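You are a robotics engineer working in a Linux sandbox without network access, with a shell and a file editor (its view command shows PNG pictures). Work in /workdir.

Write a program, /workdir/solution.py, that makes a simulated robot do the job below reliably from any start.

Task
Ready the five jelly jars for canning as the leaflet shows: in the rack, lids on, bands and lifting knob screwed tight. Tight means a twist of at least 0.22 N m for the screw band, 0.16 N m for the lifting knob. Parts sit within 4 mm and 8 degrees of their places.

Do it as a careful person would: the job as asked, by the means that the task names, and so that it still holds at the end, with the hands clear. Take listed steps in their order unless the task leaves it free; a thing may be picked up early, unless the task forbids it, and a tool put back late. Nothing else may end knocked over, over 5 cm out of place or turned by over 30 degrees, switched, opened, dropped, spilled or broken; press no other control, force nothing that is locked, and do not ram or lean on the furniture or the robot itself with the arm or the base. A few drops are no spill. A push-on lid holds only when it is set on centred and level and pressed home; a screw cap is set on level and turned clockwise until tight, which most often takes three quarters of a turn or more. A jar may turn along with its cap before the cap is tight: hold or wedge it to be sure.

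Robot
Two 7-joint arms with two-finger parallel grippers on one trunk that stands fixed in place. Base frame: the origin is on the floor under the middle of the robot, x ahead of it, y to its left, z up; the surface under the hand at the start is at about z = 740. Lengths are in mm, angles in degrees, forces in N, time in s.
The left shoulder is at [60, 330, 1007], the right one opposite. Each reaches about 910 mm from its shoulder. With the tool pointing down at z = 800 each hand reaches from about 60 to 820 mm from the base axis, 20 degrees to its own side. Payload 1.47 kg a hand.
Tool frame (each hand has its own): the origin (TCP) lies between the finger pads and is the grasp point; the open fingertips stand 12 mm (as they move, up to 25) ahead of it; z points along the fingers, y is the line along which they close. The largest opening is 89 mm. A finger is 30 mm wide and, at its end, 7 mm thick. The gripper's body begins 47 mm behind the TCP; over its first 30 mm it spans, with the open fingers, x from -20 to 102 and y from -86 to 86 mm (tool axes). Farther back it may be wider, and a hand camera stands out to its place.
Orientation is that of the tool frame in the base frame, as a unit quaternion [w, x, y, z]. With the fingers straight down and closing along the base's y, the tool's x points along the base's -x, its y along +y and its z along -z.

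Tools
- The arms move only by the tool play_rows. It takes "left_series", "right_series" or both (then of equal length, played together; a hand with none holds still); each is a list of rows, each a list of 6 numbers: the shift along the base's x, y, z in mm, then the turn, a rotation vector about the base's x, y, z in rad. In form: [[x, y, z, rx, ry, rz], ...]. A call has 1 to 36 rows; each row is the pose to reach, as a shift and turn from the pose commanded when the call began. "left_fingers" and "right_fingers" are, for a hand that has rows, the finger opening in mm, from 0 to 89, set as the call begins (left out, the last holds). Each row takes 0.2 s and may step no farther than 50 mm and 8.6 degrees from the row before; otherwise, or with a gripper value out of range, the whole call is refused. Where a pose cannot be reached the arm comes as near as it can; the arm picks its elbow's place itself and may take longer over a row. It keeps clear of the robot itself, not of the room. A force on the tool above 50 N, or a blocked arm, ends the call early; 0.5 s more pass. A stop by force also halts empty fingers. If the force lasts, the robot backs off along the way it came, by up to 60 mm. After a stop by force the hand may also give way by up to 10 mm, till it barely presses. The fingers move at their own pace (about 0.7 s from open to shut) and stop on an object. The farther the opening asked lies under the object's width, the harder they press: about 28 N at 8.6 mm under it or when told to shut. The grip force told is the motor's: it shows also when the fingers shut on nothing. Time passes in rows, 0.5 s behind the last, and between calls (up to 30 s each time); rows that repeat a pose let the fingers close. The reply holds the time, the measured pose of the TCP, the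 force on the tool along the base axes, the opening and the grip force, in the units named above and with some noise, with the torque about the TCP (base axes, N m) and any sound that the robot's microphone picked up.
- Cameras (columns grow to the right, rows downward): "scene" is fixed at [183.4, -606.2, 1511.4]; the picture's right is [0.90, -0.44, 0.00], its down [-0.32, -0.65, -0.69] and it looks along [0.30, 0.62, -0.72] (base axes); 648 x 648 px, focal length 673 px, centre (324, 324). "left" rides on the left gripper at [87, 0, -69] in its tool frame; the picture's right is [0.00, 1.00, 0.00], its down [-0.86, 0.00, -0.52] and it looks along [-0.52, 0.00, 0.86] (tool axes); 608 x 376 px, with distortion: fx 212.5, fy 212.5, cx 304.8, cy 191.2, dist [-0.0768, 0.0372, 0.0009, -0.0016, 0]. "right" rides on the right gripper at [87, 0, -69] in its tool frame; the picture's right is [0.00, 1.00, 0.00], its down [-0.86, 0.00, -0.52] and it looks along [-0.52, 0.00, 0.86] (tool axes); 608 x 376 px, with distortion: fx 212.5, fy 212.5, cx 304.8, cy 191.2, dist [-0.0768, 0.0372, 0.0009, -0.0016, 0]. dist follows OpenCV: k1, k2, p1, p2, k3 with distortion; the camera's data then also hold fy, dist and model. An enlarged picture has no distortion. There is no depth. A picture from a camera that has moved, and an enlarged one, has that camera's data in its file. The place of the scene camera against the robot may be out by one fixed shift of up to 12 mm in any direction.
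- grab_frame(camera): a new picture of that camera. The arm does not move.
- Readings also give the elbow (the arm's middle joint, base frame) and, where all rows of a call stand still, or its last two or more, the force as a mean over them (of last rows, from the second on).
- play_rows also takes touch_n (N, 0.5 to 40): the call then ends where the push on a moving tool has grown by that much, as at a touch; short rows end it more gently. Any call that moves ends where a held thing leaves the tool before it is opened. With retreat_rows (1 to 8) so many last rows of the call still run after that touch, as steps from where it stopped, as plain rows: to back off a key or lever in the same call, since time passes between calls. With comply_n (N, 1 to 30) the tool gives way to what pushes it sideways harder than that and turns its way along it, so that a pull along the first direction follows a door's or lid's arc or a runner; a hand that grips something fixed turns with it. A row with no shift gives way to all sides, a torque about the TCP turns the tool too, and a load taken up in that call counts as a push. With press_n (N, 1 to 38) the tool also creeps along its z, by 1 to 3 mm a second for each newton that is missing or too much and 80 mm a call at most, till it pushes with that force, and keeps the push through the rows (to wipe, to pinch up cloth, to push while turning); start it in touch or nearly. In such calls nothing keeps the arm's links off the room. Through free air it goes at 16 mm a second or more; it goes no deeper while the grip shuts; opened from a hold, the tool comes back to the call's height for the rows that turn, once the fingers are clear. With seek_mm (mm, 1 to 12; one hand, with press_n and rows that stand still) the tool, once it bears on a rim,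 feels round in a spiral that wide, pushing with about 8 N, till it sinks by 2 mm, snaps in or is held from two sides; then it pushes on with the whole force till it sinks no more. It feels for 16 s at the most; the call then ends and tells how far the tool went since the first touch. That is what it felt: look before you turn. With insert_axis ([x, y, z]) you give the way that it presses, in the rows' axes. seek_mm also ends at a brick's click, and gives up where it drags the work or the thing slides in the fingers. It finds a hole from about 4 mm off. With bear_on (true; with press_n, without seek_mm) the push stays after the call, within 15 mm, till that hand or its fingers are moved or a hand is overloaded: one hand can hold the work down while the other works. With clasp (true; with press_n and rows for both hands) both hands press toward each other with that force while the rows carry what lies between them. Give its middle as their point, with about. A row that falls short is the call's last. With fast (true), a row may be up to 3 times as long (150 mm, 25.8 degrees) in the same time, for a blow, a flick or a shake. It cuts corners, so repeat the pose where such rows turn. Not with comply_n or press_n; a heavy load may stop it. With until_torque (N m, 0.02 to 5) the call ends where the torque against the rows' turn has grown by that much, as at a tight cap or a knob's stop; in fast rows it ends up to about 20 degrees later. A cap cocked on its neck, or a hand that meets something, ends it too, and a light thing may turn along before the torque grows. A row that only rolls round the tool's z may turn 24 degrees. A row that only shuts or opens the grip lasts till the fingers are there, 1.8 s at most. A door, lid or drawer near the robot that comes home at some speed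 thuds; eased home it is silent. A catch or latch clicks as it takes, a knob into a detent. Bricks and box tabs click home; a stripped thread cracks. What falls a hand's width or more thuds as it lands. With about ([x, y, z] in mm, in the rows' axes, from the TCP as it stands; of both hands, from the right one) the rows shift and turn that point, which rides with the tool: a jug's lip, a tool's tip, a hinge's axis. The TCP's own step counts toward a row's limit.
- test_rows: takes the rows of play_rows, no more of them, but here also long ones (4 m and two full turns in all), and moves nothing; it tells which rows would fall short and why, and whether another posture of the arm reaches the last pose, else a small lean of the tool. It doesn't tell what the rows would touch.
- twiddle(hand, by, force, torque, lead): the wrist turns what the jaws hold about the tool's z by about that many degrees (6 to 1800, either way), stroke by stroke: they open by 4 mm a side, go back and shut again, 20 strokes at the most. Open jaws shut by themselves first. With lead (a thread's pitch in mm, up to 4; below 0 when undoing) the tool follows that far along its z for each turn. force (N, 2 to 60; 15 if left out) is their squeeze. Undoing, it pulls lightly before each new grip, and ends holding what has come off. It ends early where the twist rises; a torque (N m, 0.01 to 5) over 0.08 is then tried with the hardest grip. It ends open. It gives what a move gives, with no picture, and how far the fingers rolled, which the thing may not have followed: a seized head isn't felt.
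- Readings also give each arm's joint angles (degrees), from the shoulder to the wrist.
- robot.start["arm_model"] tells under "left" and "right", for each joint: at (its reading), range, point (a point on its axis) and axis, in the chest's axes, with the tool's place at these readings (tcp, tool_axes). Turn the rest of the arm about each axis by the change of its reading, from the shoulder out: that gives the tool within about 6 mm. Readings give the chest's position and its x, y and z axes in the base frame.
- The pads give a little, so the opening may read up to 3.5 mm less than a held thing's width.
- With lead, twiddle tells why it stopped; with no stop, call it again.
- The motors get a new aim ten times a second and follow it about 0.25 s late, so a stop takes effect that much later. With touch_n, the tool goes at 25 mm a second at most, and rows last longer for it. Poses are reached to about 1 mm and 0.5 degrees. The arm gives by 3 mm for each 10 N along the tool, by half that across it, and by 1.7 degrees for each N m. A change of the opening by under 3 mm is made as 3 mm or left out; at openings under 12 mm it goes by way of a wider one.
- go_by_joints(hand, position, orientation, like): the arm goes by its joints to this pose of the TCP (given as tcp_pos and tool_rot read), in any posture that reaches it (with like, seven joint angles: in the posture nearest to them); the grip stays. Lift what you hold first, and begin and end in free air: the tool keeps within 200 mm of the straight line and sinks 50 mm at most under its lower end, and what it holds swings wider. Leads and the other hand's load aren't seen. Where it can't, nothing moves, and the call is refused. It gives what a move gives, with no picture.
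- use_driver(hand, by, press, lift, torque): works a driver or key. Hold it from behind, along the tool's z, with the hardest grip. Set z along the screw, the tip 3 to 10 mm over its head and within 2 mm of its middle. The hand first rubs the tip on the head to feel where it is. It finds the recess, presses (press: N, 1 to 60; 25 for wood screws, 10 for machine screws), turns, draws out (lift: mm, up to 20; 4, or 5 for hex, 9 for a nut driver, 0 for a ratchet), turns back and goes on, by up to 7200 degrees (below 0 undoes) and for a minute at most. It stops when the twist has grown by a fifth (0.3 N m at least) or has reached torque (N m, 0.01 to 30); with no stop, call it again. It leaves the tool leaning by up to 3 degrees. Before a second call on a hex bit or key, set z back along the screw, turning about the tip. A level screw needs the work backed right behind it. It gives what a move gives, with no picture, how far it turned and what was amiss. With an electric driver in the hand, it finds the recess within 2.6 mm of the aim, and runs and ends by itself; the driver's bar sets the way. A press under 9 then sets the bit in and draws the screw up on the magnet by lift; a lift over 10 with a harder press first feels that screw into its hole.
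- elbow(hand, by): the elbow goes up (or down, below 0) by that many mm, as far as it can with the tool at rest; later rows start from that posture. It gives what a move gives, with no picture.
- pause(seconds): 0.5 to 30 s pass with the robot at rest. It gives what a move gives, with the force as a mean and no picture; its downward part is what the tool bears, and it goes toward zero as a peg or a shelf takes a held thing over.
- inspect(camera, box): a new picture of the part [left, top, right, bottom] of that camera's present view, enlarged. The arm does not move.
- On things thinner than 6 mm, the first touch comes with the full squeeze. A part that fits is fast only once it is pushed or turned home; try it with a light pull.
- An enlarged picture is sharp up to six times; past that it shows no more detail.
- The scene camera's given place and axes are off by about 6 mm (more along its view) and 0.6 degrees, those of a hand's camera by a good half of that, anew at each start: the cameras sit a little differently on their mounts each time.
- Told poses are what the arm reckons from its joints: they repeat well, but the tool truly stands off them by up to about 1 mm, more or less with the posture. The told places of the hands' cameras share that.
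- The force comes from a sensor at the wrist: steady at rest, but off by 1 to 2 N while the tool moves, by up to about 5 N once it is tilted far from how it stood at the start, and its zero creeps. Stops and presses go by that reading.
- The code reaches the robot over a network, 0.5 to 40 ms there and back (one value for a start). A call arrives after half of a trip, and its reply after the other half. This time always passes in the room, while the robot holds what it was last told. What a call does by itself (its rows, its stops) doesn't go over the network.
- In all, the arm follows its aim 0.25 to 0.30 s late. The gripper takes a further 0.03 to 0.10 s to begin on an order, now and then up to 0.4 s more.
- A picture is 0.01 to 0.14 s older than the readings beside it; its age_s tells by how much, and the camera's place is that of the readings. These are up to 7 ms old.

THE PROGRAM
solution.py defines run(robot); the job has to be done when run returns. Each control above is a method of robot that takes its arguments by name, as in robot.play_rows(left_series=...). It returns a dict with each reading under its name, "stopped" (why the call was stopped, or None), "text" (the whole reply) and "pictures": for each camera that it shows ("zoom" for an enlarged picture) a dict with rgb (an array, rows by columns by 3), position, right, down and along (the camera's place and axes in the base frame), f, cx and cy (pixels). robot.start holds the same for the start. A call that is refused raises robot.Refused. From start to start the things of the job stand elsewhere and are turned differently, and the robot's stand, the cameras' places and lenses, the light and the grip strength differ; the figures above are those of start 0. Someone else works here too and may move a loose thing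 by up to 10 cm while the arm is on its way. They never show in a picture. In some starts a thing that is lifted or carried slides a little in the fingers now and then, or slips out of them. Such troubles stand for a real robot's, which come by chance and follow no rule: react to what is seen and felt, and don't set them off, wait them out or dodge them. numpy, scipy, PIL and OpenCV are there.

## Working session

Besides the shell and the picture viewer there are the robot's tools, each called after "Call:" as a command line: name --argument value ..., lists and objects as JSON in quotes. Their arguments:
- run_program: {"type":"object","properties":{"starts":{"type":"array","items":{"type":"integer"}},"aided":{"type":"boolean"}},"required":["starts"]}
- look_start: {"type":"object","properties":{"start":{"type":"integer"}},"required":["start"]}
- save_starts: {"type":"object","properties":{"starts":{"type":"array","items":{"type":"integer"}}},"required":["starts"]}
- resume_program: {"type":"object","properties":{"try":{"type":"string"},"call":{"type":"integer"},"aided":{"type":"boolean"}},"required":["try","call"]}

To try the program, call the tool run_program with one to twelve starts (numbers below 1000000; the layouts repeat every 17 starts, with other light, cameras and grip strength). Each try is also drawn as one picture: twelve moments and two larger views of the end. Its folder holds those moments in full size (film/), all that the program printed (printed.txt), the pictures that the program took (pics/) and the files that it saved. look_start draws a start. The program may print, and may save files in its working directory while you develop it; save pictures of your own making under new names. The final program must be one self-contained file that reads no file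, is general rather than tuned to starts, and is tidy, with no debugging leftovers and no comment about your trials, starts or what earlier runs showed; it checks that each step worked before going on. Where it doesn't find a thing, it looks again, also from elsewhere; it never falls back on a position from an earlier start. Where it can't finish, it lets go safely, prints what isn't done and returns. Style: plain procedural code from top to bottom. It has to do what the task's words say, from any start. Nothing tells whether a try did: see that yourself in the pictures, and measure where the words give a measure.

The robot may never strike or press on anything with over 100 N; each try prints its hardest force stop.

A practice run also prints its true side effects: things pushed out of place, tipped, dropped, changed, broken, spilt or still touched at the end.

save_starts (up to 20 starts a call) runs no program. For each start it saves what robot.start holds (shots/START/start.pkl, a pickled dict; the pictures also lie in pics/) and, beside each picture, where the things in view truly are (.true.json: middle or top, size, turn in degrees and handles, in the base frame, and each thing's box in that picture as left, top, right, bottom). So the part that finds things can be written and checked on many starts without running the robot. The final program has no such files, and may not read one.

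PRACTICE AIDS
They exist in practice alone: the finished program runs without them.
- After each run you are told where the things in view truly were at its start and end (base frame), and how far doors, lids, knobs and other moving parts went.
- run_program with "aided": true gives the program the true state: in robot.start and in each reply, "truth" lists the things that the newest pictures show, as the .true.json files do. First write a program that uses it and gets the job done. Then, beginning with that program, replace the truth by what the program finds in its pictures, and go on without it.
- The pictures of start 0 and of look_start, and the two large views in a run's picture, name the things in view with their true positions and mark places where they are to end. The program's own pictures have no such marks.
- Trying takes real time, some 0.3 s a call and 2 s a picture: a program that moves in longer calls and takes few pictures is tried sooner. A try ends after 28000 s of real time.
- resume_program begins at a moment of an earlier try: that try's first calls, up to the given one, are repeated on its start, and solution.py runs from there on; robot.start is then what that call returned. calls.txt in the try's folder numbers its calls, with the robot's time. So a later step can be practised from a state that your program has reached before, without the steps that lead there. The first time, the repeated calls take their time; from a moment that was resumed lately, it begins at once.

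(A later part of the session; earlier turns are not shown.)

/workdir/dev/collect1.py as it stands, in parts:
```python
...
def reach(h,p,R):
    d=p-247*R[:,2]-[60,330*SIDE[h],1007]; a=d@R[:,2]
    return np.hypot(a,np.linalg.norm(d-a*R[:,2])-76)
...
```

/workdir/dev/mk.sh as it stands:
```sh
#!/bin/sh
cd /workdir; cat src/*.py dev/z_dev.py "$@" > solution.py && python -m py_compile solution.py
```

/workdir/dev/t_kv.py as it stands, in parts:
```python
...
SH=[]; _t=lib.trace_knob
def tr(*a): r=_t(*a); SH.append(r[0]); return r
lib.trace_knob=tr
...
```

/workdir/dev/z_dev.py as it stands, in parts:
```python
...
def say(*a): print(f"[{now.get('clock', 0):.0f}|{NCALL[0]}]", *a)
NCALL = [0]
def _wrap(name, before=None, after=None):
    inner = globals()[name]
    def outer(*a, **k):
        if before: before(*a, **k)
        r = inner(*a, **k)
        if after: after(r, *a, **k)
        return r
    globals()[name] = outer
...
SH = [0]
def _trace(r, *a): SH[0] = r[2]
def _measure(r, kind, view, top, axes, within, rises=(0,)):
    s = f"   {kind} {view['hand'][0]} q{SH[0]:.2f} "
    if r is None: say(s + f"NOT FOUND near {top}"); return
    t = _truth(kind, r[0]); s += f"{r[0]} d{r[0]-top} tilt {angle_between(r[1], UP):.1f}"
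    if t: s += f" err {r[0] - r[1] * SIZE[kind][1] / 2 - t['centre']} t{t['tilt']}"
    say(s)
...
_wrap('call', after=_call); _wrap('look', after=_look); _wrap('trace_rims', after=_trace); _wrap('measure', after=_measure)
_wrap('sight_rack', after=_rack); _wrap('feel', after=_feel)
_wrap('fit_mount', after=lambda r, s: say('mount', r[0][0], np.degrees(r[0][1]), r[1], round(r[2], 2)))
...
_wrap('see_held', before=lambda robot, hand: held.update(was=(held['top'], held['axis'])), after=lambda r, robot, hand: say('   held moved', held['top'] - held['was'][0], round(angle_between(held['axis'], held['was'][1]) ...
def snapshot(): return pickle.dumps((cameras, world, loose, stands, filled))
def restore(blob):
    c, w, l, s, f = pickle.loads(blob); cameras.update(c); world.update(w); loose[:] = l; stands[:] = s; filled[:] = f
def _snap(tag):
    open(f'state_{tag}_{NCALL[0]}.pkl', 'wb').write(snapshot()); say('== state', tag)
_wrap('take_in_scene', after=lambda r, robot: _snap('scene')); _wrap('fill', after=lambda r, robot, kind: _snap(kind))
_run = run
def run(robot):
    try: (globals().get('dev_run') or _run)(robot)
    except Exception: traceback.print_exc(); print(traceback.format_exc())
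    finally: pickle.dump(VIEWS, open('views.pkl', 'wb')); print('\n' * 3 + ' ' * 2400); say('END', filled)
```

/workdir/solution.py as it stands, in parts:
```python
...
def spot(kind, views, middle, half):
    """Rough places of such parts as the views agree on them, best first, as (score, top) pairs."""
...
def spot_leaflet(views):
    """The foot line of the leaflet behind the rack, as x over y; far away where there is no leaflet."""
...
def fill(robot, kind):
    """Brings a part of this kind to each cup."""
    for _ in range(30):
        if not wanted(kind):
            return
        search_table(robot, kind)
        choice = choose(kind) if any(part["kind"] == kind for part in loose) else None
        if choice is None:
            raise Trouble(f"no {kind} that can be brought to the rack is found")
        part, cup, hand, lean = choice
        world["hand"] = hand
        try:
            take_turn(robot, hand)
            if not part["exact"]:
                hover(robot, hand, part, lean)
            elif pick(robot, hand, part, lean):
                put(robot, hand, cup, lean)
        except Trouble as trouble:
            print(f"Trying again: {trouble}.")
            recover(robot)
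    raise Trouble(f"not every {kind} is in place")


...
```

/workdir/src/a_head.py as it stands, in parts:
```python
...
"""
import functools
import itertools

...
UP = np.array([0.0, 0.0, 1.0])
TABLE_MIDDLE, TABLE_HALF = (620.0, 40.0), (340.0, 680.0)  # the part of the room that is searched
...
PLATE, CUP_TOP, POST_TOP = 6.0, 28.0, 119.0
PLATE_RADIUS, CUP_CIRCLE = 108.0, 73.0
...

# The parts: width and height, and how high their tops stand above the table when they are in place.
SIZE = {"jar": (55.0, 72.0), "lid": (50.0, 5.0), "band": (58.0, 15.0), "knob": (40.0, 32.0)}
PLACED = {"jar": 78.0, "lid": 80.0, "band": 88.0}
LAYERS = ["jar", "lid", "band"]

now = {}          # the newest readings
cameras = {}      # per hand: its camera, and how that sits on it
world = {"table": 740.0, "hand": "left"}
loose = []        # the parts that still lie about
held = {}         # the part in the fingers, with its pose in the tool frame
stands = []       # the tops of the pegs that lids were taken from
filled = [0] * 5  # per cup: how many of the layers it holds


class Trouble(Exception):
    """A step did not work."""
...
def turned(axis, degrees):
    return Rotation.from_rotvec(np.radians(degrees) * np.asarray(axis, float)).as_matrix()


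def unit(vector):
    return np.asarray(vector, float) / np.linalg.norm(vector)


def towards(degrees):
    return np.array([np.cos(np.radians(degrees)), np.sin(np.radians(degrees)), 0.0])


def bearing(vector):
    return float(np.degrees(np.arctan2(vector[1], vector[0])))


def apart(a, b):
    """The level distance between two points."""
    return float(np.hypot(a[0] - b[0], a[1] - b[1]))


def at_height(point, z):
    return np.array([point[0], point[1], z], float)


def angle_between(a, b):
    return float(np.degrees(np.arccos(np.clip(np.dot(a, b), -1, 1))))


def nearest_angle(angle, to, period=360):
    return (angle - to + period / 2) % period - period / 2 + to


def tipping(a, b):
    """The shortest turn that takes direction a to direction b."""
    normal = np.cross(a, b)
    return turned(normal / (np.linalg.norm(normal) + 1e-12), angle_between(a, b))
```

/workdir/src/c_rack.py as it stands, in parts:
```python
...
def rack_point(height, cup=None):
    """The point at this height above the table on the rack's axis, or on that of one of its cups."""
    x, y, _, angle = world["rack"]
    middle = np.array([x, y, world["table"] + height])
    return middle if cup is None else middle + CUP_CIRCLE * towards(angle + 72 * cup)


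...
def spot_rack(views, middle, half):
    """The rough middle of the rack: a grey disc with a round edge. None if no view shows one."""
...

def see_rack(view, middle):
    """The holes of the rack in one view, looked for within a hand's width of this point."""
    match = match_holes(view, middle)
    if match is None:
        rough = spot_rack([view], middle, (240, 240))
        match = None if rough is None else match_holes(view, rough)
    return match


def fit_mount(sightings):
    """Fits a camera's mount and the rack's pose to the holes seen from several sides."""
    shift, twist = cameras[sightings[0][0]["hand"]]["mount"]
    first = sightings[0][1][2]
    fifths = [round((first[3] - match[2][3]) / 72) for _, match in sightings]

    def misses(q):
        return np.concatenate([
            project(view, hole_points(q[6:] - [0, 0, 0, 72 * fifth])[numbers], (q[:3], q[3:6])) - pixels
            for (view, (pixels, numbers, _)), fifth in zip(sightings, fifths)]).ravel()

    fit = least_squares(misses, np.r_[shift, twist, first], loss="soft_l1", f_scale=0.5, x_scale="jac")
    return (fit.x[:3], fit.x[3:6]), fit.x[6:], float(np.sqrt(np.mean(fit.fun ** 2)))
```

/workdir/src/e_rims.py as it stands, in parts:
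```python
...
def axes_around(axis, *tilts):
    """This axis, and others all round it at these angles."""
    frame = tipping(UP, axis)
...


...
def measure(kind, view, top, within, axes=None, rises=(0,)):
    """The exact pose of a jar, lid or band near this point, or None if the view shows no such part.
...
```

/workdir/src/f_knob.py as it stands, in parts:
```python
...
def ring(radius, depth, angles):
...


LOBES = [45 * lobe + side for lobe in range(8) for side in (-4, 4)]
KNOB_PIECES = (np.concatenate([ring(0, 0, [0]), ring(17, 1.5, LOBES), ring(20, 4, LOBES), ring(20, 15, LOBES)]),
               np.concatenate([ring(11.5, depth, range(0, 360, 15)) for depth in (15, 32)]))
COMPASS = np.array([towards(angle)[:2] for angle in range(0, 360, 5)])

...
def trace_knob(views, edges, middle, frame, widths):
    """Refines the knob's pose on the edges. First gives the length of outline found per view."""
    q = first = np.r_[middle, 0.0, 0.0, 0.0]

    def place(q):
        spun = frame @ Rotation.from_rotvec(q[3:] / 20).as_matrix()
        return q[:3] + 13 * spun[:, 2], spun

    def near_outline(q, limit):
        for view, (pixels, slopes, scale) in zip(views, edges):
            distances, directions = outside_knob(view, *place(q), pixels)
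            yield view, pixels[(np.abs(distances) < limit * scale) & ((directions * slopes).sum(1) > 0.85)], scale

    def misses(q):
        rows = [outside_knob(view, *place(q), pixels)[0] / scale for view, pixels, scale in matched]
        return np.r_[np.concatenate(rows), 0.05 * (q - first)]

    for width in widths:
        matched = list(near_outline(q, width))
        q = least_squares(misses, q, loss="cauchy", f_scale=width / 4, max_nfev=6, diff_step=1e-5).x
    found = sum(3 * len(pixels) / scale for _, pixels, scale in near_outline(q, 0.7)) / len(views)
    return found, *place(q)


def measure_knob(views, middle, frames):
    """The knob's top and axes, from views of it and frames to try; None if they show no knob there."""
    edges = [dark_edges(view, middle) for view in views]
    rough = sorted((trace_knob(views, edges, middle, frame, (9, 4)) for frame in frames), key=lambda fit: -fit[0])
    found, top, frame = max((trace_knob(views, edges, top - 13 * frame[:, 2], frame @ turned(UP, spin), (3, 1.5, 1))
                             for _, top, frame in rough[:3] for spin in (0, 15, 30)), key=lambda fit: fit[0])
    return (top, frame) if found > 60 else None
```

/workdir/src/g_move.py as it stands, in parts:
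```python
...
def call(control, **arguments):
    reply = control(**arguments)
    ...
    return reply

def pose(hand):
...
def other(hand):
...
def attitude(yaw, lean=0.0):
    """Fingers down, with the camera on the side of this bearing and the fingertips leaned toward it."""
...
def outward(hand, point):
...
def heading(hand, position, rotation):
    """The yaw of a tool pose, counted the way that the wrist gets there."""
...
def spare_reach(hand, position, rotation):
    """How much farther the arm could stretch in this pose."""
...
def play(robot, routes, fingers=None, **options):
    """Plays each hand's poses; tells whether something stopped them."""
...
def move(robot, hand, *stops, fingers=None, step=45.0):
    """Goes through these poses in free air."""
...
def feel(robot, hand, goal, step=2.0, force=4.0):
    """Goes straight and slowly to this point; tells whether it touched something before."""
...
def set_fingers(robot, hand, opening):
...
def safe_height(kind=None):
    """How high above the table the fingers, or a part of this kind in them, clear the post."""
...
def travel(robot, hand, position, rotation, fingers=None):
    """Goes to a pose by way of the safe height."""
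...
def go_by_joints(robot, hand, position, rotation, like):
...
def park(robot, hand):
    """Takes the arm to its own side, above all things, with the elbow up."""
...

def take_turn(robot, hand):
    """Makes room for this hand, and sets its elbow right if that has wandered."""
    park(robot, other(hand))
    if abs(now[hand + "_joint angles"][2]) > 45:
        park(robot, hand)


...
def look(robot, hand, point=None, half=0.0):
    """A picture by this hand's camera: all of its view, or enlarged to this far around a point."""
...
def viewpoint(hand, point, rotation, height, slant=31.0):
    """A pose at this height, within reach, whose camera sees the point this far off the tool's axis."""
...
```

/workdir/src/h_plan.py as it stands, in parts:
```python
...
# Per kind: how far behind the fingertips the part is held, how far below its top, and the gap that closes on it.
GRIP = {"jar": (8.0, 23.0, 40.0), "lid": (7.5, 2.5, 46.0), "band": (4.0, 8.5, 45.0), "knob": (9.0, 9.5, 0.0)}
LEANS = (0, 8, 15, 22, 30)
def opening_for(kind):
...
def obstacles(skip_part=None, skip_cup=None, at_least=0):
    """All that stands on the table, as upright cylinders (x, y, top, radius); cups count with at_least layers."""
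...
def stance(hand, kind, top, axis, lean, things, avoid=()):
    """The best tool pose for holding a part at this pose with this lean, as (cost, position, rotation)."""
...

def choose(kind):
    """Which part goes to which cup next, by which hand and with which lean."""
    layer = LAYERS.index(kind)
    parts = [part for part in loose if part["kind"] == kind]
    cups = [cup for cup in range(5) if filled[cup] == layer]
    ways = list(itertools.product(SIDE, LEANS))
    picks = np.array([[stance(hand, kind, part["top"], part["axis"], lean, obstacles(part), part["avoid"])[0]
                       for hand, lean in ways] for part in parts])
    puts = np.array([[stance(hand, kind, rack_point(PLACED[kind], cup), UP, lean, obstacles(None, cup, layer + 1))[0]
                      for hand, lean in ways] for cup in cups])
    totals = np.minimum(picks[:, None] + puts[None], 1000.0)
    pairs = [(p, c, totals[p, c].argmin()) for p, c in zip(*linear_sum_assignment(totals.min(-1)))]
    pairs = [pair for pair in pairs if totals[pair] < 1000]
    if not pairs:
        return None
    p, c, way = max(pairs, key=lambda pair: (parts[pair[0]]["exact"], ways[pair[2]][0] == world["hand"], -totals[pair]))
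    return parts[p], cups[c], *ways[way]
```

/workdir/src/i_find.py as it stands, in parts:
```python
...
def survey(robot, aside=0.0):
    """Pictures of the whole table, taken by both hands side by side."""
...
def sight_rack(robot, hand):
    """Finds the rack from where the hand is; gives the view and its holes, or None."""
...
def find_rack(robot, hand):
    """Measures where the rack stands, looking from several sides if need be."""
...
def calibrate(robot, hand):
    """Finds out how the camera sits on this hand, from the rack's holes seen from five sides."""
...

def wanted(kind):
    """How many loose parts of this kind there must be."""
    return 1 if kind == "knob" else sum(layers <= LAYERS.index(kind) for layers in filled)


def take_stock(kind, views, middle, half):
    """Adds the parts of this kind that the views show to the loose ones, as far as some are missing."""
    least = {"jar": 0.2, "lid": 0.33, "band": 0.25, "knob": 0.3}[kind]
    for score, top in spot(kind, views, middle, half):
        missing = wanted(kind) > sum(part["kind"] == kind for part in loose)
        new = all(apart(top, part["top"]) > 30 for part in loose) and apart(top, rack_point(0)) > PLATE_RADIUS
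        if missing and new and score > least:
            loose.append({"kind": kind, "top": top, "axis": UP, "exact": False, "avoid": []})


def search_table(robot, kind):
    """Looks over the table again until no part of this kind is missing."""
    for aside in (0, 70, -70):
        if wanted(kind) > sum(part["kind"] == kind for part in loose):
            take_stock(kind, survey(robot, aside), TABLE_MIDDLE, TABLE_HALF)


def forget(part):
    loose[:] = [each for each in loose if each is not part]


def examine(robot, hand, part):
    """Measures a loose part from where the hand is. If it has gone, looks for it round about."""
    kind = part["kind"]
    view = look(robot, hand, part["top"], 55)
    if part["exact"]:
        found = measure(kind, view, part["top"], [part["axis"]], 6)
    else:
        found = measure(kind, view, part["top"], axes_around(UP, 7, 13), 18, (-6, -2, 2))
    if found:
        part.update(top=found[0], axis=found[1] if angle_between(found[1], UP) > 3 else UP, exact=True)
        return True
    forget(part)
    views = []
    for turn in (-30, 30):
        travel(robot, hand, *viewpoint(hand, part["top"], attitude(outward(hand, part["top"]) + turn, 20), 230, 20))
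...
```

```bash
cd /workdir; python - <<'E'
import re
def sub(f,a,b):
    s=open(f).read(); assert a in s,(f,a); open(f,'w').write(s.replace(a,b))
sub('src/a_head.py','''# The parts: width and height, and how high their tops stand above the table when they are in place.
SIZE = {"jar": (55.0, 72.0), "lid": (50.0, 5.0), "band": (58.0, 15.0), "knob": (40.0, 32.0)}
PLACED = {"jar": 78.0, "lid": 80.0, "band": 88.0}
''','''# The parts: width and height, and how high their tops stand above the table when they are
# laid out on a board or peg, when they are set in their places, and when they are screwed home.
SIZE = {"jar": (55.0, 72.0), "lid": (50.0, 5.0), "band": (58.0, 15.0), "knob": (40.0, 35.5)}
LAID_OUT = {"jar": 79.0, "lid": 26.0, "band": 22.0, "knob": 42.5}
PLACED = {"jar": 78.0, "lid": 80.0, "band": 88.0, "knob": 149.5}
SCREWED = {"band": 83.0, "knob": 140.5}
''')
sub('src/a_head.py','''filled = [0] * 5  # per cup: how many of the layers it holds
''','''vacated = []      # level places on the table or a board that parts were taken from
filled = [0] * 5  # per cup: how many of the layers it holds
tight = set()     # the cups whose bands are tight, and "knob" once that is
''')
sub('src/a_head.py','import functools\n','import contextlib\nimport functools\n')
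s=open('src/c_rack.py').read(); i=s.index('def see_rack'); j=s.index('def fit_mount'); open('src/c_rack.py','w').write(s[:i]+s[j:])
sub('src/e_rims.py','24.3, 0','24.1, 0')
sub('src/f_knob.py','''LOBES = [45 * lobe + side for lobe in range(8) for side in (-4, 4)]
KNOB_PIECES = (np.concatenate([ring(0, 0, [0]), ring(17, 1.5, LOBES), ring(20, 4, LOBES), ring(20, 15, LOBES)]),
               np.concatenate([ring(11.5, depth, range(0, 360, 15)) for depth in (15, 32)]))
''','''# The corners of the knob's domed, eight-lobed head and of its stem, from the middle of its top.
LOBES = [45 * lobe + side for lobe in range(8) for side in (-2.5, 2.5)]
KNOB_PIECES = (np.concatenate([ring(*edge, LOBES) for edge in ((0, 0), (17, 4.3), (19.7, 6.3), (19.7, 17.3))]),
               np.concatenate([ring(11.6, depth, range(0, 360, 15)) for depth in (17.3, 35.5)]))
''')
s=open('src/f_knob.py').read().replace('13 * ','16 * ')
s=s.replace('First gives the length of outline found per view.','First gives the length of outline found in the poorest view.')
s=s.replace('found = sum(3 * len(pixels) / scale for _, pixels, scale in near_outline(q, 0.7)) / len(views)','found = min(3 * len(pixels) / scale for _, pixels, scale in near_outline(q, 0.7))')
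s=s.replace('''def measure_knob(views, middle, frames):
    """The knob's top and axes, from views of it and frames to try; None if they show no knob there."""
''','''def measure_knob(views, middle):
    """The pose of a standing, leaning or lying knob near this point, or None if not all views show it."""
    frames = [np.eye(3)] + [turned(towards(a), tilt) for tilt, step in ((25, 60), (67, 30)) for a in range(0, 360, step)]
''').replace('return (top, frame) if found > 60 else None','return (top, frame[:, 2]) if found > 55 else None')
open('src/f_knob.py','w').write(s)
sub('src/h_plan.py','"lid": (7.5, 2.5, 46.0)','"lid": (5.0, 2.5, 46.0)')
sub('src/h_plan.py','"knob": (9.0, 9.5, 0.0)','"knob": (9.0, 12.0, 0.0)')
s=open('src/h_plan.py').read(); i=s.index('def choose')
s=s[:i]+'''def cup_under(part):
    """The cup that a badly seated part lies in or on, or None."""
    return next((cup for cup in range(5) if apart(part["top"], rack_point(0, cup)) < 30), None)


def pick_stance(hand, part, lean):
    things = obstacles(part, cup_under(part))
    return stance(hand, part["kind"], part["top"], part["axis"], lean, things, part["avoid"])


def choose(kind):
    """Which part goes to which cup next, by which hand and with which lean."""
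    layer = LAYERS.index(kind)
    parts = [part for part in loose if part["kind"] == kind]
    parts = [part for part in parts if cup_under(part) is not None] or parts
    cups = [cup for cup in range(5) if filled[cup] == layer]
    ways = list(itertools.product(SIDE, LEANS))
    picks = np.array([[pick_stance(hand, part, lean)[0] for hand, lean in ways] for part in parts])
    puts = np.array([[stance(hand, kind, rack_point(PLACED[kind], cup), UP, lean, obstacles(None, cup, layer + 1))[0]
                      for hand, lean in ways] for cup in cups])
    totals = np.minimum(picks[:, None] + puts[None], 1000.0)
    pairs = [(p, c, totals[p, c].argmin()) for p, c in zip(*linear_sum_assignment(totals.min(-1)))]
    pairs = [pair for pair in pairs if totals[pair] < 1000]
    if not pairs:
        raise Trouble(f"no {kind} can be brought to the rack")
    p, c, way = max(pairs, key=lambda pair: (parts[pair[0]]["exact"], ways[pair[2]][0] == world["hand"], -totals[pair]))
    return parts[p], cups[c], *ways[way]
'''
open('src/h_plan.py','w').write(s)
s=open('src/i_find.py').read(); i=s.index('def wanted')
s=s[:i]+'''def wanted(kind):
    """How many loose parts of this kind there must be."""
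    return 1 if kind == "knob" else sum(layers <= LAYERS.index(kind) for layers in filled)


def known(kind):
    return [part for part in loose if part["kind"] == kind]


def note_part(kind, top, axis=UP, exact=False):
    loose.append({"kind": kind, "top": top, "axis": axis, "exact": exact, "avoid": []})


def forget(part):
    loose[:] = [each for each in loose if each is not part]


def take_stock(kind, views, middle, half):
    """Adds the parts of this kind that the views show to the loose ones, as far as some are missing."""
    least = {"jar": 0.2, "lid": 0.33, "band": 0.25, "knob": 0.3}[kind]
    for score, top in spot(kind, views, middle, half):
        new = all(apart(top, part["top"]) > 30 for part in loose) and apart(top, rack_point(0)) > PLATE_RADIUS
        if new and score > least and len(known(kind)) < wanted(kind):
            note_part(kind, at_height(top, world["table"] + LAID_OUT[kind]))


def search_table(robot, kind):
    """Looks over the table again if a part of this kind is missing."""
    for aside in (70, -70, 0):
        if len(known(kind)) < wanted(kind):
            take_stock(kind, survey(robot, aside), TABLE_MIDDLE, TABLE_HALF)
        if known(kind):
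            return
    raise Trouble(f"no {kind} is found")


def locate_round(robot, hand, part):
    kind, top = part["kind"], part["top"]
    view = look(robot, hand, top, 55)
    if part["exact"]:
        return measure(kind, view, top, 6, None if kind == "lid" and part["axis"] is UP else [part["axis"]])
    if kind == "lid":  # its one circle tells its height poorly, so try those of the peg, the table and a board
        for height in (LAID_OUT[kind], 5, 12):
            if found := measure(kind, view, at_height(top, world["table"] + height), 18):
                return found
    return measure(kind, view, top, 18, axes_around(UP, 7, 13), (-8, -4, 0))


def locate_knob(robot, hand, part):
    middle = part["top"] - (16 if part["exact"] else 22) * part["axis"]
    if part["exact"]:
        return measure_knob(part["views"] + [look(robot, hand, middle, 50)], middle)
    part["views"] = []
    for turn, lean in ((-75, 0), (0, 20), (75, 0)):
        travel(robot, hand, *viewpoint(hand, middle, attitude(outward(hand, middle) + turn, lean), 140), fingers=89)
        part["views"].append(look(robot, hand, middle, 50))
    return measure_knob(part["views"], middle)


def examine(robot, hand, part):
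    """Measures a loose part. If it has gone, looks for it round about."""
    found = (locate_knob if part["kind"] == "knob" else locate_round)(robot, hand, part)
    if found:
        level = angle_between(found[1], UP) < (7 if part["kind"] == "knob" else 3)
        part.update(top=found[0], axis=UP if level else found[1], exact=True)
        return True
    forget(part)
    views = []
    for turn in (-30, 30):
        travel(robot, hand, *viewpoint(hand, part["top"], attitude(outward(hand, part["top"]) + turn, 20), 230, 20))
        views.append(look(robot, hand))
    take_stock(part["kind"], views, part["top"], (170, 170))
    return False
'''
open('src/i_find.py','w').write(s)
E
cat > src/j_carry.py <<'E'


# ---------------------------------------------------------------- picking and placing

def holding(hand, kind):
    return abs(now[hand + "_finger_gap"] - SIZE[kind][0] + 1) < 3.5 and now[hand + "_grasp_force"] > 5


def hover(robot, hand, part, lean):
    """Measures a part from a hand's width above it."""
    _, position, rotation = pick_stance(hand, part, lean)
    travel(robot, hand, position + 80 * UP, rotation, fingers=89)
    examine(robot, hand, part)


def pick(robot, hand, part, lean):
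    """Takes a measured part and lifts it, unless a last look shows that it has been moved."""
    kind = part["kind"]
    _, position, rotation = pick_stance(hand, part, lean)
    part["avoid"].append(rotation)
    before, way_in = part["top"], part["axis"] if part["axis"][2] > 0.9 else UP
    height = GRIP[kind][1] + (14 if part["axis"][2] > 0.9 else 28)
    above = position + (height + 8) * way_in
    if apart(pose(hand)[0], position) < 40:
        move(robot, hand, (above + 30 * UP, rotation), (above, rotation), fingers=89, step=25)
    else:
        travel(robot, hand, above, rotation, fingers=89)
    if not examine(robot, hand, part) or np.linalg.norm(part["top"] - before) > 10:
        return False
    position = position + part["top"] - before
    move(robot, hand, (position + height * way_in, rotation), fingers=opening_for(kind))
    part["exact"] = False
    if feel(robot, hand, position, step=4, force=5):
        if np.linalg.norm(pose(hand)[0] - position) > 4:
            raise Trouble(f"the fingers met something beside the {kind}")
        move(robot, hand, (pose(hand)[0] + 3 * way_in, rotation))
    set_fingers(robot, hand, GRIP[kind][2])
    if not holding(hand, kind):
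        raise Trouble(f"the fingers missed the {kind}")
    position, rotation = pose(hand)
    forget(part)
    held.update(kind=kind, home=(position, rotation), part=part,
                top=(part["top"] - position) @ rotation * [1, 0, 1], axis=unit(part["axis"] @ rotation * [1, 0, 1]))
    foot = part["top"] - SIZE[kind][1] * UP
    if kind == "lid" and foot[2] > world["table"] + 14 and cup_under(part) is None:
        stands.append(foot)
    elif part["axis"] is UP and foot[2] < world["table"] + 10:
        vacated.append(foot)
    move(robot, hand, (position + 20 * UP, rotation), step=10)
    return True


def check_grip(hand):
    if not holding(hand, held["kind"]):
        raise Trouble(f"the {held['kind']} has slipped out")


def see_held(robot, hand):
    """Measures how the part, held about level, sits in the fingers."""
    check_grip(hand)
    kind, (position, rotation) = held["kind"], pose(hand)
    top, axis = position + rotation @ held["top"], rotation @ held["axis"]
    view = look(robot, hand, top, 45)
    axes = [turned(rotation[:, 1], tilt) @ axis for tilt in (0, -6, 6, -12, 12, -18, 18)]
    found = kind == "lid" and measure(kind, view, top, 12) or measure(kind, view, top, 12, axes, (-9, -6, -3, 0, 3))
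    if found:
        held.update(top=(found[0] - position) @ rotation, axis=found[1] @ rotation)


def carrying(top, rotation):
    """The tool pose, turned much like this, that holds the part level with its top at this point."""
    rotation = tipping(rotation @ held["axis"], UP) @ rotation
    return top - rotation @ held["top"], rotation


def find_place(robot, hand, cup, lean):
    """Where the held part's top is to go, seen from close by, and the tool's turn for putting it there."""
    kind, layer = held["kind"], filled[cup]
    for turn in (0, 30, -30):
        place = rack_point(PLACED[kind], cup)
        rotation = stance(hand, kind, place, UP, lean, obstacles(None, cup))[2]
        if rotation is None:
            raise Trouble("the cup is out of reach")
        if layer == 0:
            travel(robot, hand, *viewpoint(hand, rack_point(PLATE), rotation, safe_height(kind), 10))
            if sight_rack(robot, hand) and apart(rack_point(0, cup), place) < 10:
                return rack_point(PLACED[kind], cup), rotation
        else:
            below = rack_point(PLACED[LAYERS[layer - 1]], cup)
            travel(robot, hand, *viewpoint(hand, below, turned(UP, turn) @ rotation, safe_height(kind), 19))
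            if found := measure(LAYERS[layer - 1], look(robot, hand, below, 50), below, 6):
                return at_height(found[0], place[2]), rotation
        check_grip(hand)
        find_rack(robot, hand)
    raise Trouble(f"the place for the {kind} can't be seen")


def let_go(robot, hand):
    set_fingers(robot, hand, opening_for(held["kind"]))
    held.clear()
    position, rotation = pose(hand)
    move(robot, hand, (position + 35 * UP, rotation), step=12)


def check_cup(robot, hand, cup, layer, place, rotation):
    """Notes whether a cup holds this layer at this place. A part that sits badly counts as loose again."""
    kind = LAYERS[layer]
    filled[cup], askew = layer, None
    for turn in (0, 40):
        travel(robot, hand, *viewpoint(hand, place, turned(UP, turn) @ rotation, safe_height(), 36), fingers=89)
        view = look(robot, hand, place, 55)
        found = measure(kind, view, place, 5)
        if found and apart(found[0], place) < 2.5:
            filled[cup] = layer + 1
            return
        askew = askew or measure(kind, view, place, 15, axes_around(UP, 7, 14), (0, 5, 10, 22))
    if askew:
        note_part(kind, *askew, exact=True)


def put(robot, hand, cup, lean):
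    """Sets the held part in its cup, or on what is in it."""
    kind = held["kind"]
    gap, leeway = {"jar": (28.0, 3.5), "lid": (11.0, 7.0), "band": (14.0, 4.0)}[kind]
    for _ in range(3):
        place, rotation = find_place(robot, hand, cup, lean)
        travel(robot, hand, *carrying(place + (gap + 12) * UP, rotation))
        see_held(robot, hand)
        for _ in range(2):
            move(robot, hand, carrying(place + gap * UP, rotation))
        seat = carrying(place, rotation)[0]
        feel(robot, hand, seat - 4 * UP, step=2.5 if kind == "jar" else 1.5, force=5)
        check_grip(hand)
        if pose(hand)[0][2] < seat[2] + leeway:
            let_go(robot, hand)
            return check_cup(robot, hand, cup, filled[cup], place, rotation)
    raise Trouble(f"the {kind} does not go into its place")


def review_rack(robot, hand, layer):
    """Sees anew where the rack stands and which of its cups hold this layer."""
    take_turn(robot, hand)
    find_rack(robot, hand)
    loose[:] = [part for part in loose if cup_under(part) is None]
    for cup in range(5):
        place = rack_point(PLACED[LAYERS[layer]], cup)
        check_cup(robot, hand, cup, layer, place, attitude(outward(hand, place), 15))


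def recover(robot):
    """After a mishap: sets a held part back where it was, lets go, and takes the hands away."""
    first = world["hand"]
    if held and holding(first, held["kind"]):
        position, rotation = held["home"]
        with contextlib.suppress(Trouble):
            travel(robot, first, position + 15 * UP, rotation)
        feel(robot, first, at_height(pose(first)[0], position[2] - 4))
        loose.append(held["part"])
    held.clear()
    for hand in (first, other(first)):
        if now[hand + "_grasp_force"] > 5:
            set_fingers(robot, hand, min(now[hand + "_finger_gap"] + 14, 89))
        with contextlib.suppress(Trouble):
            park(robot, hand)


def bring_one(robot, kind):
    """Brings a part of this kind to a cup, or first takes a close look at it."""
    search_table(robot, kind)
    part, cup, hand, lean = choose(kind)
    take_turn(robot, hand)
    if not part["exact"]:
        hover(robot, hand, part, lean)
    elif pick(robot, hand, part, lean):
        put(robot, hand, cup, lean)
E
cat > src/k_screw.py <<'E'


# ---------------------------------------------------------------- screwing

# Per kind: the turn of a stroke and of one of its rows, the push in N, and the twist in N m to reach.
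SCREW = {"band": (90.0, 4.0, 4.0, 0.36), "knob": (260.0, 12.0, 10.0, 0.26)}


def near_hand():
    """The hand on the rack's side."""
    return "left" if world["rack"][1] >= 0 else "right"


def twist(robot, hand, degrees, step, **options):
    """Turns the tool clockwise where it stands; tells whether something stopped it."""
    count = int(np.ceil(abs(degrees) / step))
    rows = [[0, 0, 0, 0, 0, -np.radians(degrees) * min(row / count, 1)] for row in range(1, count + 4)]
    return call(robot.play_rows, **{hand + "_series": rows}, **options)["stopped"]


def torque(hand):
    return now[hand + "_torque"][2]


def screw_home(robot, hand, kind, position, yaw):
    """Turns the band or knob at this grip point tight, in strokes about this yaw, and lets go of it."""
    stroke, step, press, wanted_twist = SCREW[kind]
    for _ in range(14):
        set_fingers(robot, hand, SIZE[kind][0] + 10)
        move(robot, hand, (position, attitude(yaw + stroke / 2)))
        set_fingers(robot, hand, 0)
        zero = torque(hand)
        if not holding(hand, kind):
            raise Trouble(f"the fingers missed the {kind}")
        stopped = twist(robot, hand, stroke, step, press_n=press, until_torque=0.12)
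        for creep in range(10):
            if not (stopped and creep < 3) and torque(hand) - zero < 0.1:
                break
            twist(robot, hand, 1.5 if torque(hand) - zero < wanted_twist else 0.2, step, press_n=press)
            if torque(hand) - zero > wanted_twist:
                set_fingers(robot, hand, SIZE[kind][0] + 10)
                return
    raise Trouble(f"the {kind} does not get tight")


# ---------------------------------------------------------------- tightening the bands

def grip_post(robot, hand, yaw):
    """Takes the rack's post between the fingers, upright if the arm reaches so."""
    point = rack_point(POST_TOP - 14)
    for lean in range(0, 41, 5):
        rotation = attitude(yaw if lean == 0 else outward(hand, point), lean)
        position = point - 12 * rotation[:, 2]
        if spare_reach(hand, at_height(position, world["table"] + safe_height()), rotation) > 0:
            break
    travel(robot, hand, position + 32 * UP, rotation, fingers=36)
    if feel(robot, hand, position, step=5, force=5) or not 5 < set_fingers(robot, hand, 0) < 13:
        raise Trouble("the fingers missed the post")


def draw_rack_near(robot, hand):
    """Slides the rack by its post as far as it takes to screw on it with an upright tool."""
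    find_rack(robot, hand)
    middle = rack_point(safe_height("knob"))
    goal = np.clip(middle, [470, -190, 0], [740, 190, 2000])
    while spare_reach(hand, goal, attitude(0)) < 4:
        goal = goal - towards(outward(hand, goal))
    if apart(goal, middle) > 3:
        grip_post(robot, hand, 0)
        position, rotation = pose(hand)
        move(robot, hand, (position + goal - middle, rotation), step=4)
        set_fingers(robot, hand, 36)
        world["rack"][:2] = goal[:2]
        find_rack(robot, hand)


def holding_pose(angle, back=0.0, up=0.0):
    """The nearly level pose that holds the jar at this bearing from the post by its body, or short of that."""
    return rack_point(47 + up) + CUP_CIRCLE * towards(angle) - [15 + back, 0, 0], attitude(0, 77)


def cup_angle(cup):
    return nearest_angle(world["rack"][3] + 72 * cup, 180)


def bring_holder(robot, holder, angle):
    """Takes the holding hand to a little short of the jar at this bearing."""
    if angle_between(pose(holder)[1][:, 2], -UP) < 60:
        park(robot, other(holder))
        go_by_joints(robot, holder, *holding_pose(angle, 80, 150), [20, 52, 45, 120, -130, 93, 145])
    move(robot, holder, holding_pose(angle, 62), fingers=72, step=20)


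def turn_rack(robot, hand, holder, cup, end):
    """One hand holds the post as a pivot while the other takes a cup's jar round to this bearing, and keeps it."""
    start = cup_angle(cup)
    grip_post(robot, hand, (start - end) / 2)
    move(robot, holder, holding_pose(start, 50))
    if feel(robot, holder, holding_pose(start)[0], step=5, force=6):
        raise Trouble("the fingers met something beside the jar")
    set_fingers(robot, holder, GRIP["jar"][2])
    if not holding(holder, "jar"):
        raise Trouble("the fingers missed the jar")
    position, rotation = pose(hand)
    angles = np.r_[np.linspace(start, end, int(abs(end - start) / 3.5) + 2)[1:], end]
    if play(robot, {hand: [(position, turned(UP, angle - start) @ rotation) for angle in angles],
                    holder: [holding_pose(angle) for angle in angles]}):
        raise Trouble("the rack does not turn")
    world["rack"][3] += end - start
    set_fingers(robot, hand, 36)


def see_band(robot, hand, top):
    """The pose of the band near this point, seen from straight above it."""
    for turn in (0, 25, -25):
        travel(robot, hand, top + 70 * UP, attitude(turn), fingers=89)
        if found := measure("band", look(robot, hand, top, 50), top, 6, [UP], (-5, 0, 5)):
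            return found
    raise Trouble("the band can't be seen")


def tighten_one(robot):
    """Turns the next jar to where one hand can hold it while the other screws its band tight."""
    if angle_between(pose(other(world["hand"]))[1][:, 2], -UP) < 60:
        take_turn(robot, near_hand())
        draw_rack_near(robot, world["hand"])
    hand, holder = world["hand"], other(world["hand"])
    end = 180 - 36 * SIDE[hand]
    facing = sorted((cup for cup in range(5) if abs(cup_angle(cup) - 180) < 45), key=lambda c: abs(cup_angle(c) - end))
    cup = next((cup for cup in facing if cup not in tight), facing[-1])
    bring_holder(robot, holder, cup_angle(cup))
    before = rack_point(0, cup)
    find_rack(robot, hand)
    if apart(rack_point(0, cup), before) > 15:
        raise Trouble("the rack has been moved")
    turn_rack(robot, hand, holder, cup, end)
    if cup not in tight:
        top, _ = see_band(robot, hand, rack_point(PLACED["band"], cup))
        position = at_height(top, world["table"] + SCREWED["band"] + 9)
        move(robot, hand, (position + 35 * UP, attitude(45)), fingers=SIZE["band"][0] + 10)
        if feel(robot, hand, position, step=4, force=5):
            raise Trouble("the fingers met something beside the band")
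        screw_home(robot, hand, "band", position, 0)
        top, axis = see_band(robot, hand, at_height(top, world["table"] + SCREWED["band"]))
        if top[2] > world["table"] + SCREWED["band"] + 2.5 or angle_between(axis, UP) > 5:
            raise Trouble("a band has jammed before it was down")
        tight.add(cup)
    set_fingers(robot, holder, 72)
    move(robot, holder, holding_pose(end, 62), step=15)


# ---------------------------------------------------------------- the knob

def in_holders_way(point):
    middle = rack_point(0)
    return point[0] < middle[0] - 70 and abs(point[1] - middle[1]) < 165


def knob_hand(part, top):
    """The hand that can best take a knob that stands here with an upright tool and screw it on, and the cost."""
    post = rack_point(safe_height("knob"))
    costs = {hand: stance(hand, "knob", top, UP, 0, obstacles(part))[0] if spare_reach(hand, post, attitude(0)) > -5
             or hand == near_hand() else np.inf for hand in SIDE}
    return min(costs.items(), key=lambda item: item[1])


def stand_knob(robot, part):
    """Stands the knob upright on a cleared place that is handy and out of the way."""
    tops = [foot + SIZE["knob"][1] * UP for foot in vacated if not in_holders_way(foot + [-30, 0, 0])]
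    tops = [(knob_hand(part, top)[1] + apart(top, part["top"]) / 200, top) for top in tops
            if apart(top, rack_point(0)) > PLATE_RADIUS + 50]
    ways = [(pick_stance(hand, part, lean)[0] + cost + put_cost, hand, lean, top, rotation)
            for hand in SIDE for lean in (0, 15, 33, -33) for cost, top in tops
            for put_cost, _, rotation in [stance(hand, "knob", top, UP, lean, obstacles(part))]]
    cost, hand, lean, top, rotation = min(ways, key=lambda way: way[0], default=[np.inf] * 5)
    if cost == np.inf:
        raise Trouble("the knob can't be stood in a handy place")
    take_turn(robot, hand)
    if pick(robot, hand, part, lean):
        travel(robot, hand, *carrying(top + 14 * UP, rotation))
        feel(robot, hand, carrying(top - 8 * UP, rotation)[0], step=1.5)
        check_grip(hand)
        let_go(robot, hand)
        note_part("knob", top + 6 * UP)


def ready_knob(robot):
    """Sees to it that the knob stands upright, measured, handy and out of the way; gives it and the hand for it."""
    for _ in range(8):
        search_table(robot, "knob")
        part = known("knob")[0]
        if not part["exact"]:
            take_turn(robot, "left" if part["top"][1] > 0 else "right")
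            examine(robot, world["hand"], part)
            continue
        hand, cost = knob_hand(part, part["top"])
        if part["axis"] is UP and cost < np.inf and (len(tight) == 5 or not in_holders_way(part["top"])):
            return part, hand
        stand_knob(robot, part)
    raise Trouble("the knob can't be made ready")


def start_knob(robot, hand, yaw):
    """Sets the held knob on the post, gives it a first stroke and tries it with a light pull."""
    stroke, step, press, _ = SCREW["knob"]
    top, rotation = rack_point(PLACED["knob"]), attitude(yaw + stroke / 2)
    travel(robot, hand, *carrying(top + 16 * UP, rotation))
    move(robot, hand, carrying(top + 14 * UP, rotation))
    check_grip(hand)
    seat = carrying(top, rotation)[0]
    if not feel(robot, hand, seat - 3 * UP, step=1.5, force=3):
        raise Trouble("the knob does not meet the post")
    twist(robot, hand, 10, 2, press_n=6)
    if pose(hand)[0][2] > seat[2] + 2.5:
        call(robot.play_rows, **{hand + "_series": [[0.0] * 6] * 3}, press_n=8, seek_mm=6)
    twist(robot, hand, stroke - 10, step, press_n=press, until_torque=0.15)
    position, rotation = pose(hand)
    move(robot, hand, (position + 0.3 * press * UP, rotation))
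    if not feel(robot, hand, position + 12 * UP, step=1, force=4):
        raise Trouble("the knob has not caught on its thread")
    held.clear()
    loose.clear()


def fit_knob(robot):
    """Takes the knob to the post, unless it is on already, and screws it tight."""
    if not world.get("knob on"):
        part, hand = ready_knob(robot)
        take_turn(robot, hand)
        if not pick(robot, hand, part, 0):
            return
        find_rack(robot, hand)
        start_knob(robot, hand, outward(hand, rack_point(0)))
        world["knob on"] = True
    else:
        hand = world["hand"]
        draw_rack_near(robot, hand)
        travel(robot, hand, rack_point(SCREWED["knob"] + 4), attitude(0), fingers=70)
    yaw = outward(hand, rack_point(0))
    screw_home(robot, hand, "knob", at_height(pose(hand)[0], world["table"] + SCREWED["knob"] + 4), yaw)
    tight.add("knob")
E
cat > src/y_run.py <<'E'


# ---------------------------------------------------------------- the job

def take_in_scene(robot):
    """Finds the rack, calibrates both cameras on it, and notes where the leaflet and the parts are."""
    for aside in (0, 70, -70):
        views = survey(robot, aside)
        middle = spot_rack(views, TABLE_MIDDLE, TABLE_HALF)
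        if middle is not None:
            break
    else:
        raise Trouble("the rack is not found")
    world["rack"] = np.r_[middle, 0.0]
    world["leaflet"] = spot_leaflet(views)
    for hand in SIDE:
        calibrate(robot, hand)
    for kind in SIZE:
        take_stock(kind, views, TABLE_MIDDLE, TABLE_HALF)


def work_left():
    jobs = [(f"{kind}s to put in place", wanted(kind)) for kind in LAYERS]
    jobs += [("bands to tighten", len(set(range(5)) - tight)), ("knob to screw tight", int("knob" not in tight))]
    return ", ".join(f"{count} {job}" for job, count in jobs if count)


def next_step(robot):
    """Does the next thing in the leaflet's order."""
    if min(filled) < len(LAYERS):
        bring_one(robot, LAYERS[min(filled)])
    elif len(tight) < 5:
        if not tight:
            ready_knob(robot)
        tighten_one(robot)
    else:
        fit_knob(robot)


def run(robot):
    now.update(robot.start)
    note_cameras(robot.start)
    mishaps, unsure = 0, False
    for _ in range(120):
        try:
            if not loose and not any(filled):
                take_in_scene(robot)
            elif unsure and min(filled) < len(LAYERS):
                review_rack(robot, near_hand(), min(filled))
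            else:
                next_step(robot)
            unsure = False
        except Trouble as trouble:
            print(f"Mishap: {trouble}.")
            recover(robot)
            mishaps, unsure = mishaps + 1, True
        if not work_left() or mishaps > 12:
            break
    recover(robot)
    print(f"Not done: {work_left()}." if work_left() else "Done.")
E
python - <<'E'
def sub(f,a,b):
    s=open(f).read(); assert a in s,(f,a); open(f,'w').write(s.replace(a,b))
sub('/workdir/src/g_move.py','''    park(robot, other(hand))
    if abs''','''    world["hand"] = hand
    park(robot, other(hand))
    if abs''')
f='/workdir/dev/z_dev.py'
sub(f,'SH[0] = r[2]','SH.append(r[0])')
sub(f,'''def _measure(r, kind, view, top, axes, within, rises=(0,)):
    s = f"   {kind} {view['hand'][0]} q{SH[0]:.2f} "''','''def _knob(r, views, middle): say('   knob', len(views), round(max(SH[-9:])), r and (r[0], r[1] * 100)); SH.clear()
def _measure(r, kind, view, top, within, axes=None, rises=(0,)):
    s = f"   {kind} {view['hand'][0]} {'free' if axes else 'level'} q{max(SH):.2f} "; SH.clear()''')
sub(f,"_wrap('sight_rack',","""_wrap('trace_knob', after=_trace); _wrap('measure_knob', after=_knob)
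_wrap('twist', after=lambda r, robot, hand, d, step, **k: say('   twist', d, bool(r), pose(hand)[0], round(heading(hand, *pose(hand))), now[hand + '_ft_force'], 'T', torque(hand), torque(other(hand)), now[hand + '_finger_gap']))
_wrap('turn_rack', before=lambda robot, hand, holder, cup, end: say('turn', cup, round(cup_angle(cup)), end), after=lambda r, robot, hand, holder, *a: say('   turned', now[hand + '_ft_force'], now[holder + '_ft_force'], pose(holder)[0], np.array(now[holder + '_joint angles']).astype(int)))
_wrap('sight_rack',""")
sub(f,"def snapshot(): return pickle.dumps((cameras, world, loose, stands, filled))","def snapshot(): return pickle.dumps((cameras, world, [{**p, 'views': [], 'exact': p['exact'] and p['kind'] != 'knob'} for p in loose], stands, filled, vacated, tight))")
sub(f,"c, w, l, s, f = pickle.loads(blob); cameras.update(c); world.update(w); loose[:] = l; stands[:] = s; filled[:] = f","""c, w, l, s, f, v, t = pickle.loads(blob); cameras.update(c); world.update(w); loose[:] = l; stands[:] = s; filled[:] = f; vacated[:] = v; tight.update(t)
    for p in loose:
        if p['axis'][2] == 1: p['axis'] = UP""")
sub(f,"_wrap('fill', after=lambda r, robot, kind: _snap(kind))","""
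LAST = [None]
def _step(r, robot):
    key = (min(filled), len(tight))
    if key != LAST[0]: LAST[0] = key; _snap('%d%d' % key)
_wrap('next_step', after=_step)
_nc = note_cameras
def note_cameras(start):
    if 'RESUME' in globals(): restore(RESUME[1]); NCALL[0] = RESUME[0]
    else: _nc(start)""")
sub(f,"print('\\n' * 3 + ' ' * 2400); ","")
open('/workdir/dev/res.sh','w').write('''#!/bin/sh
# dev/res.sh RUN STATE: builds solution.py for resuming at that state
cd /workdir; python - "$@" <<'P'
import sys,glob
f=glob.glob(f'runs/{sys.argv[1]}*/state_{sys.argv[2]}_*.pkl')[0]; n=int(f.split('_')[-1][:-4])
open('tmp/resume.py','w').write(f'RESUME = ({n}, {open(f,"rb").read()!r})\\n'); print(f,n)
P
shift 2; dev/mk.sh tmp/resume.py "$@"
''')
E
chmod +x dev/res.sh; dev/mk.sh; python -m pyflakes solution.py 2>&1 | head
```

```text
python3.13: No module named pyflakes
```

```bash
cd /workdir; python - <<'E'
def sub(f,a,b):
    s=open(f).read(); assert a in s,(f,a); open(f,'w').write(s.replace(a,b))
sub('src/g_move.py','''def take_turn(robot, hand):''','''def sideways(hand):
    return angle_between(pose(hand)[1][:, 2], -UP) > 60


def take_turn(robot, hand):''')
sub('src/g_move.py','''[2]) > 45:''','''[2]) > 45 or sideways(hand):''')
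sub('src/k_screw.py','if angle_between(pose(holder)[1][:, 2], -UP) < 60:','if not sideways(holder):')
sub('src/k_screw.py','if angle_between(pose(other(world["hand"]))[1][:, 2], -UP) < 60:','if not sideways(other(world["hand"])):')
sub('src/y_run.py','mishaps > 12','mishaps > MOST_MISHAPS')
sub('src/y_run.py','the job\n\n','the job\n\nMOST_MISHAPS = 12\n\n\n')
open('tmp/few.py','w').write('MOST_MISHAPS = 2\n')
E
dev/mk.sh tmp/few.py
```

```text
(no output)
```

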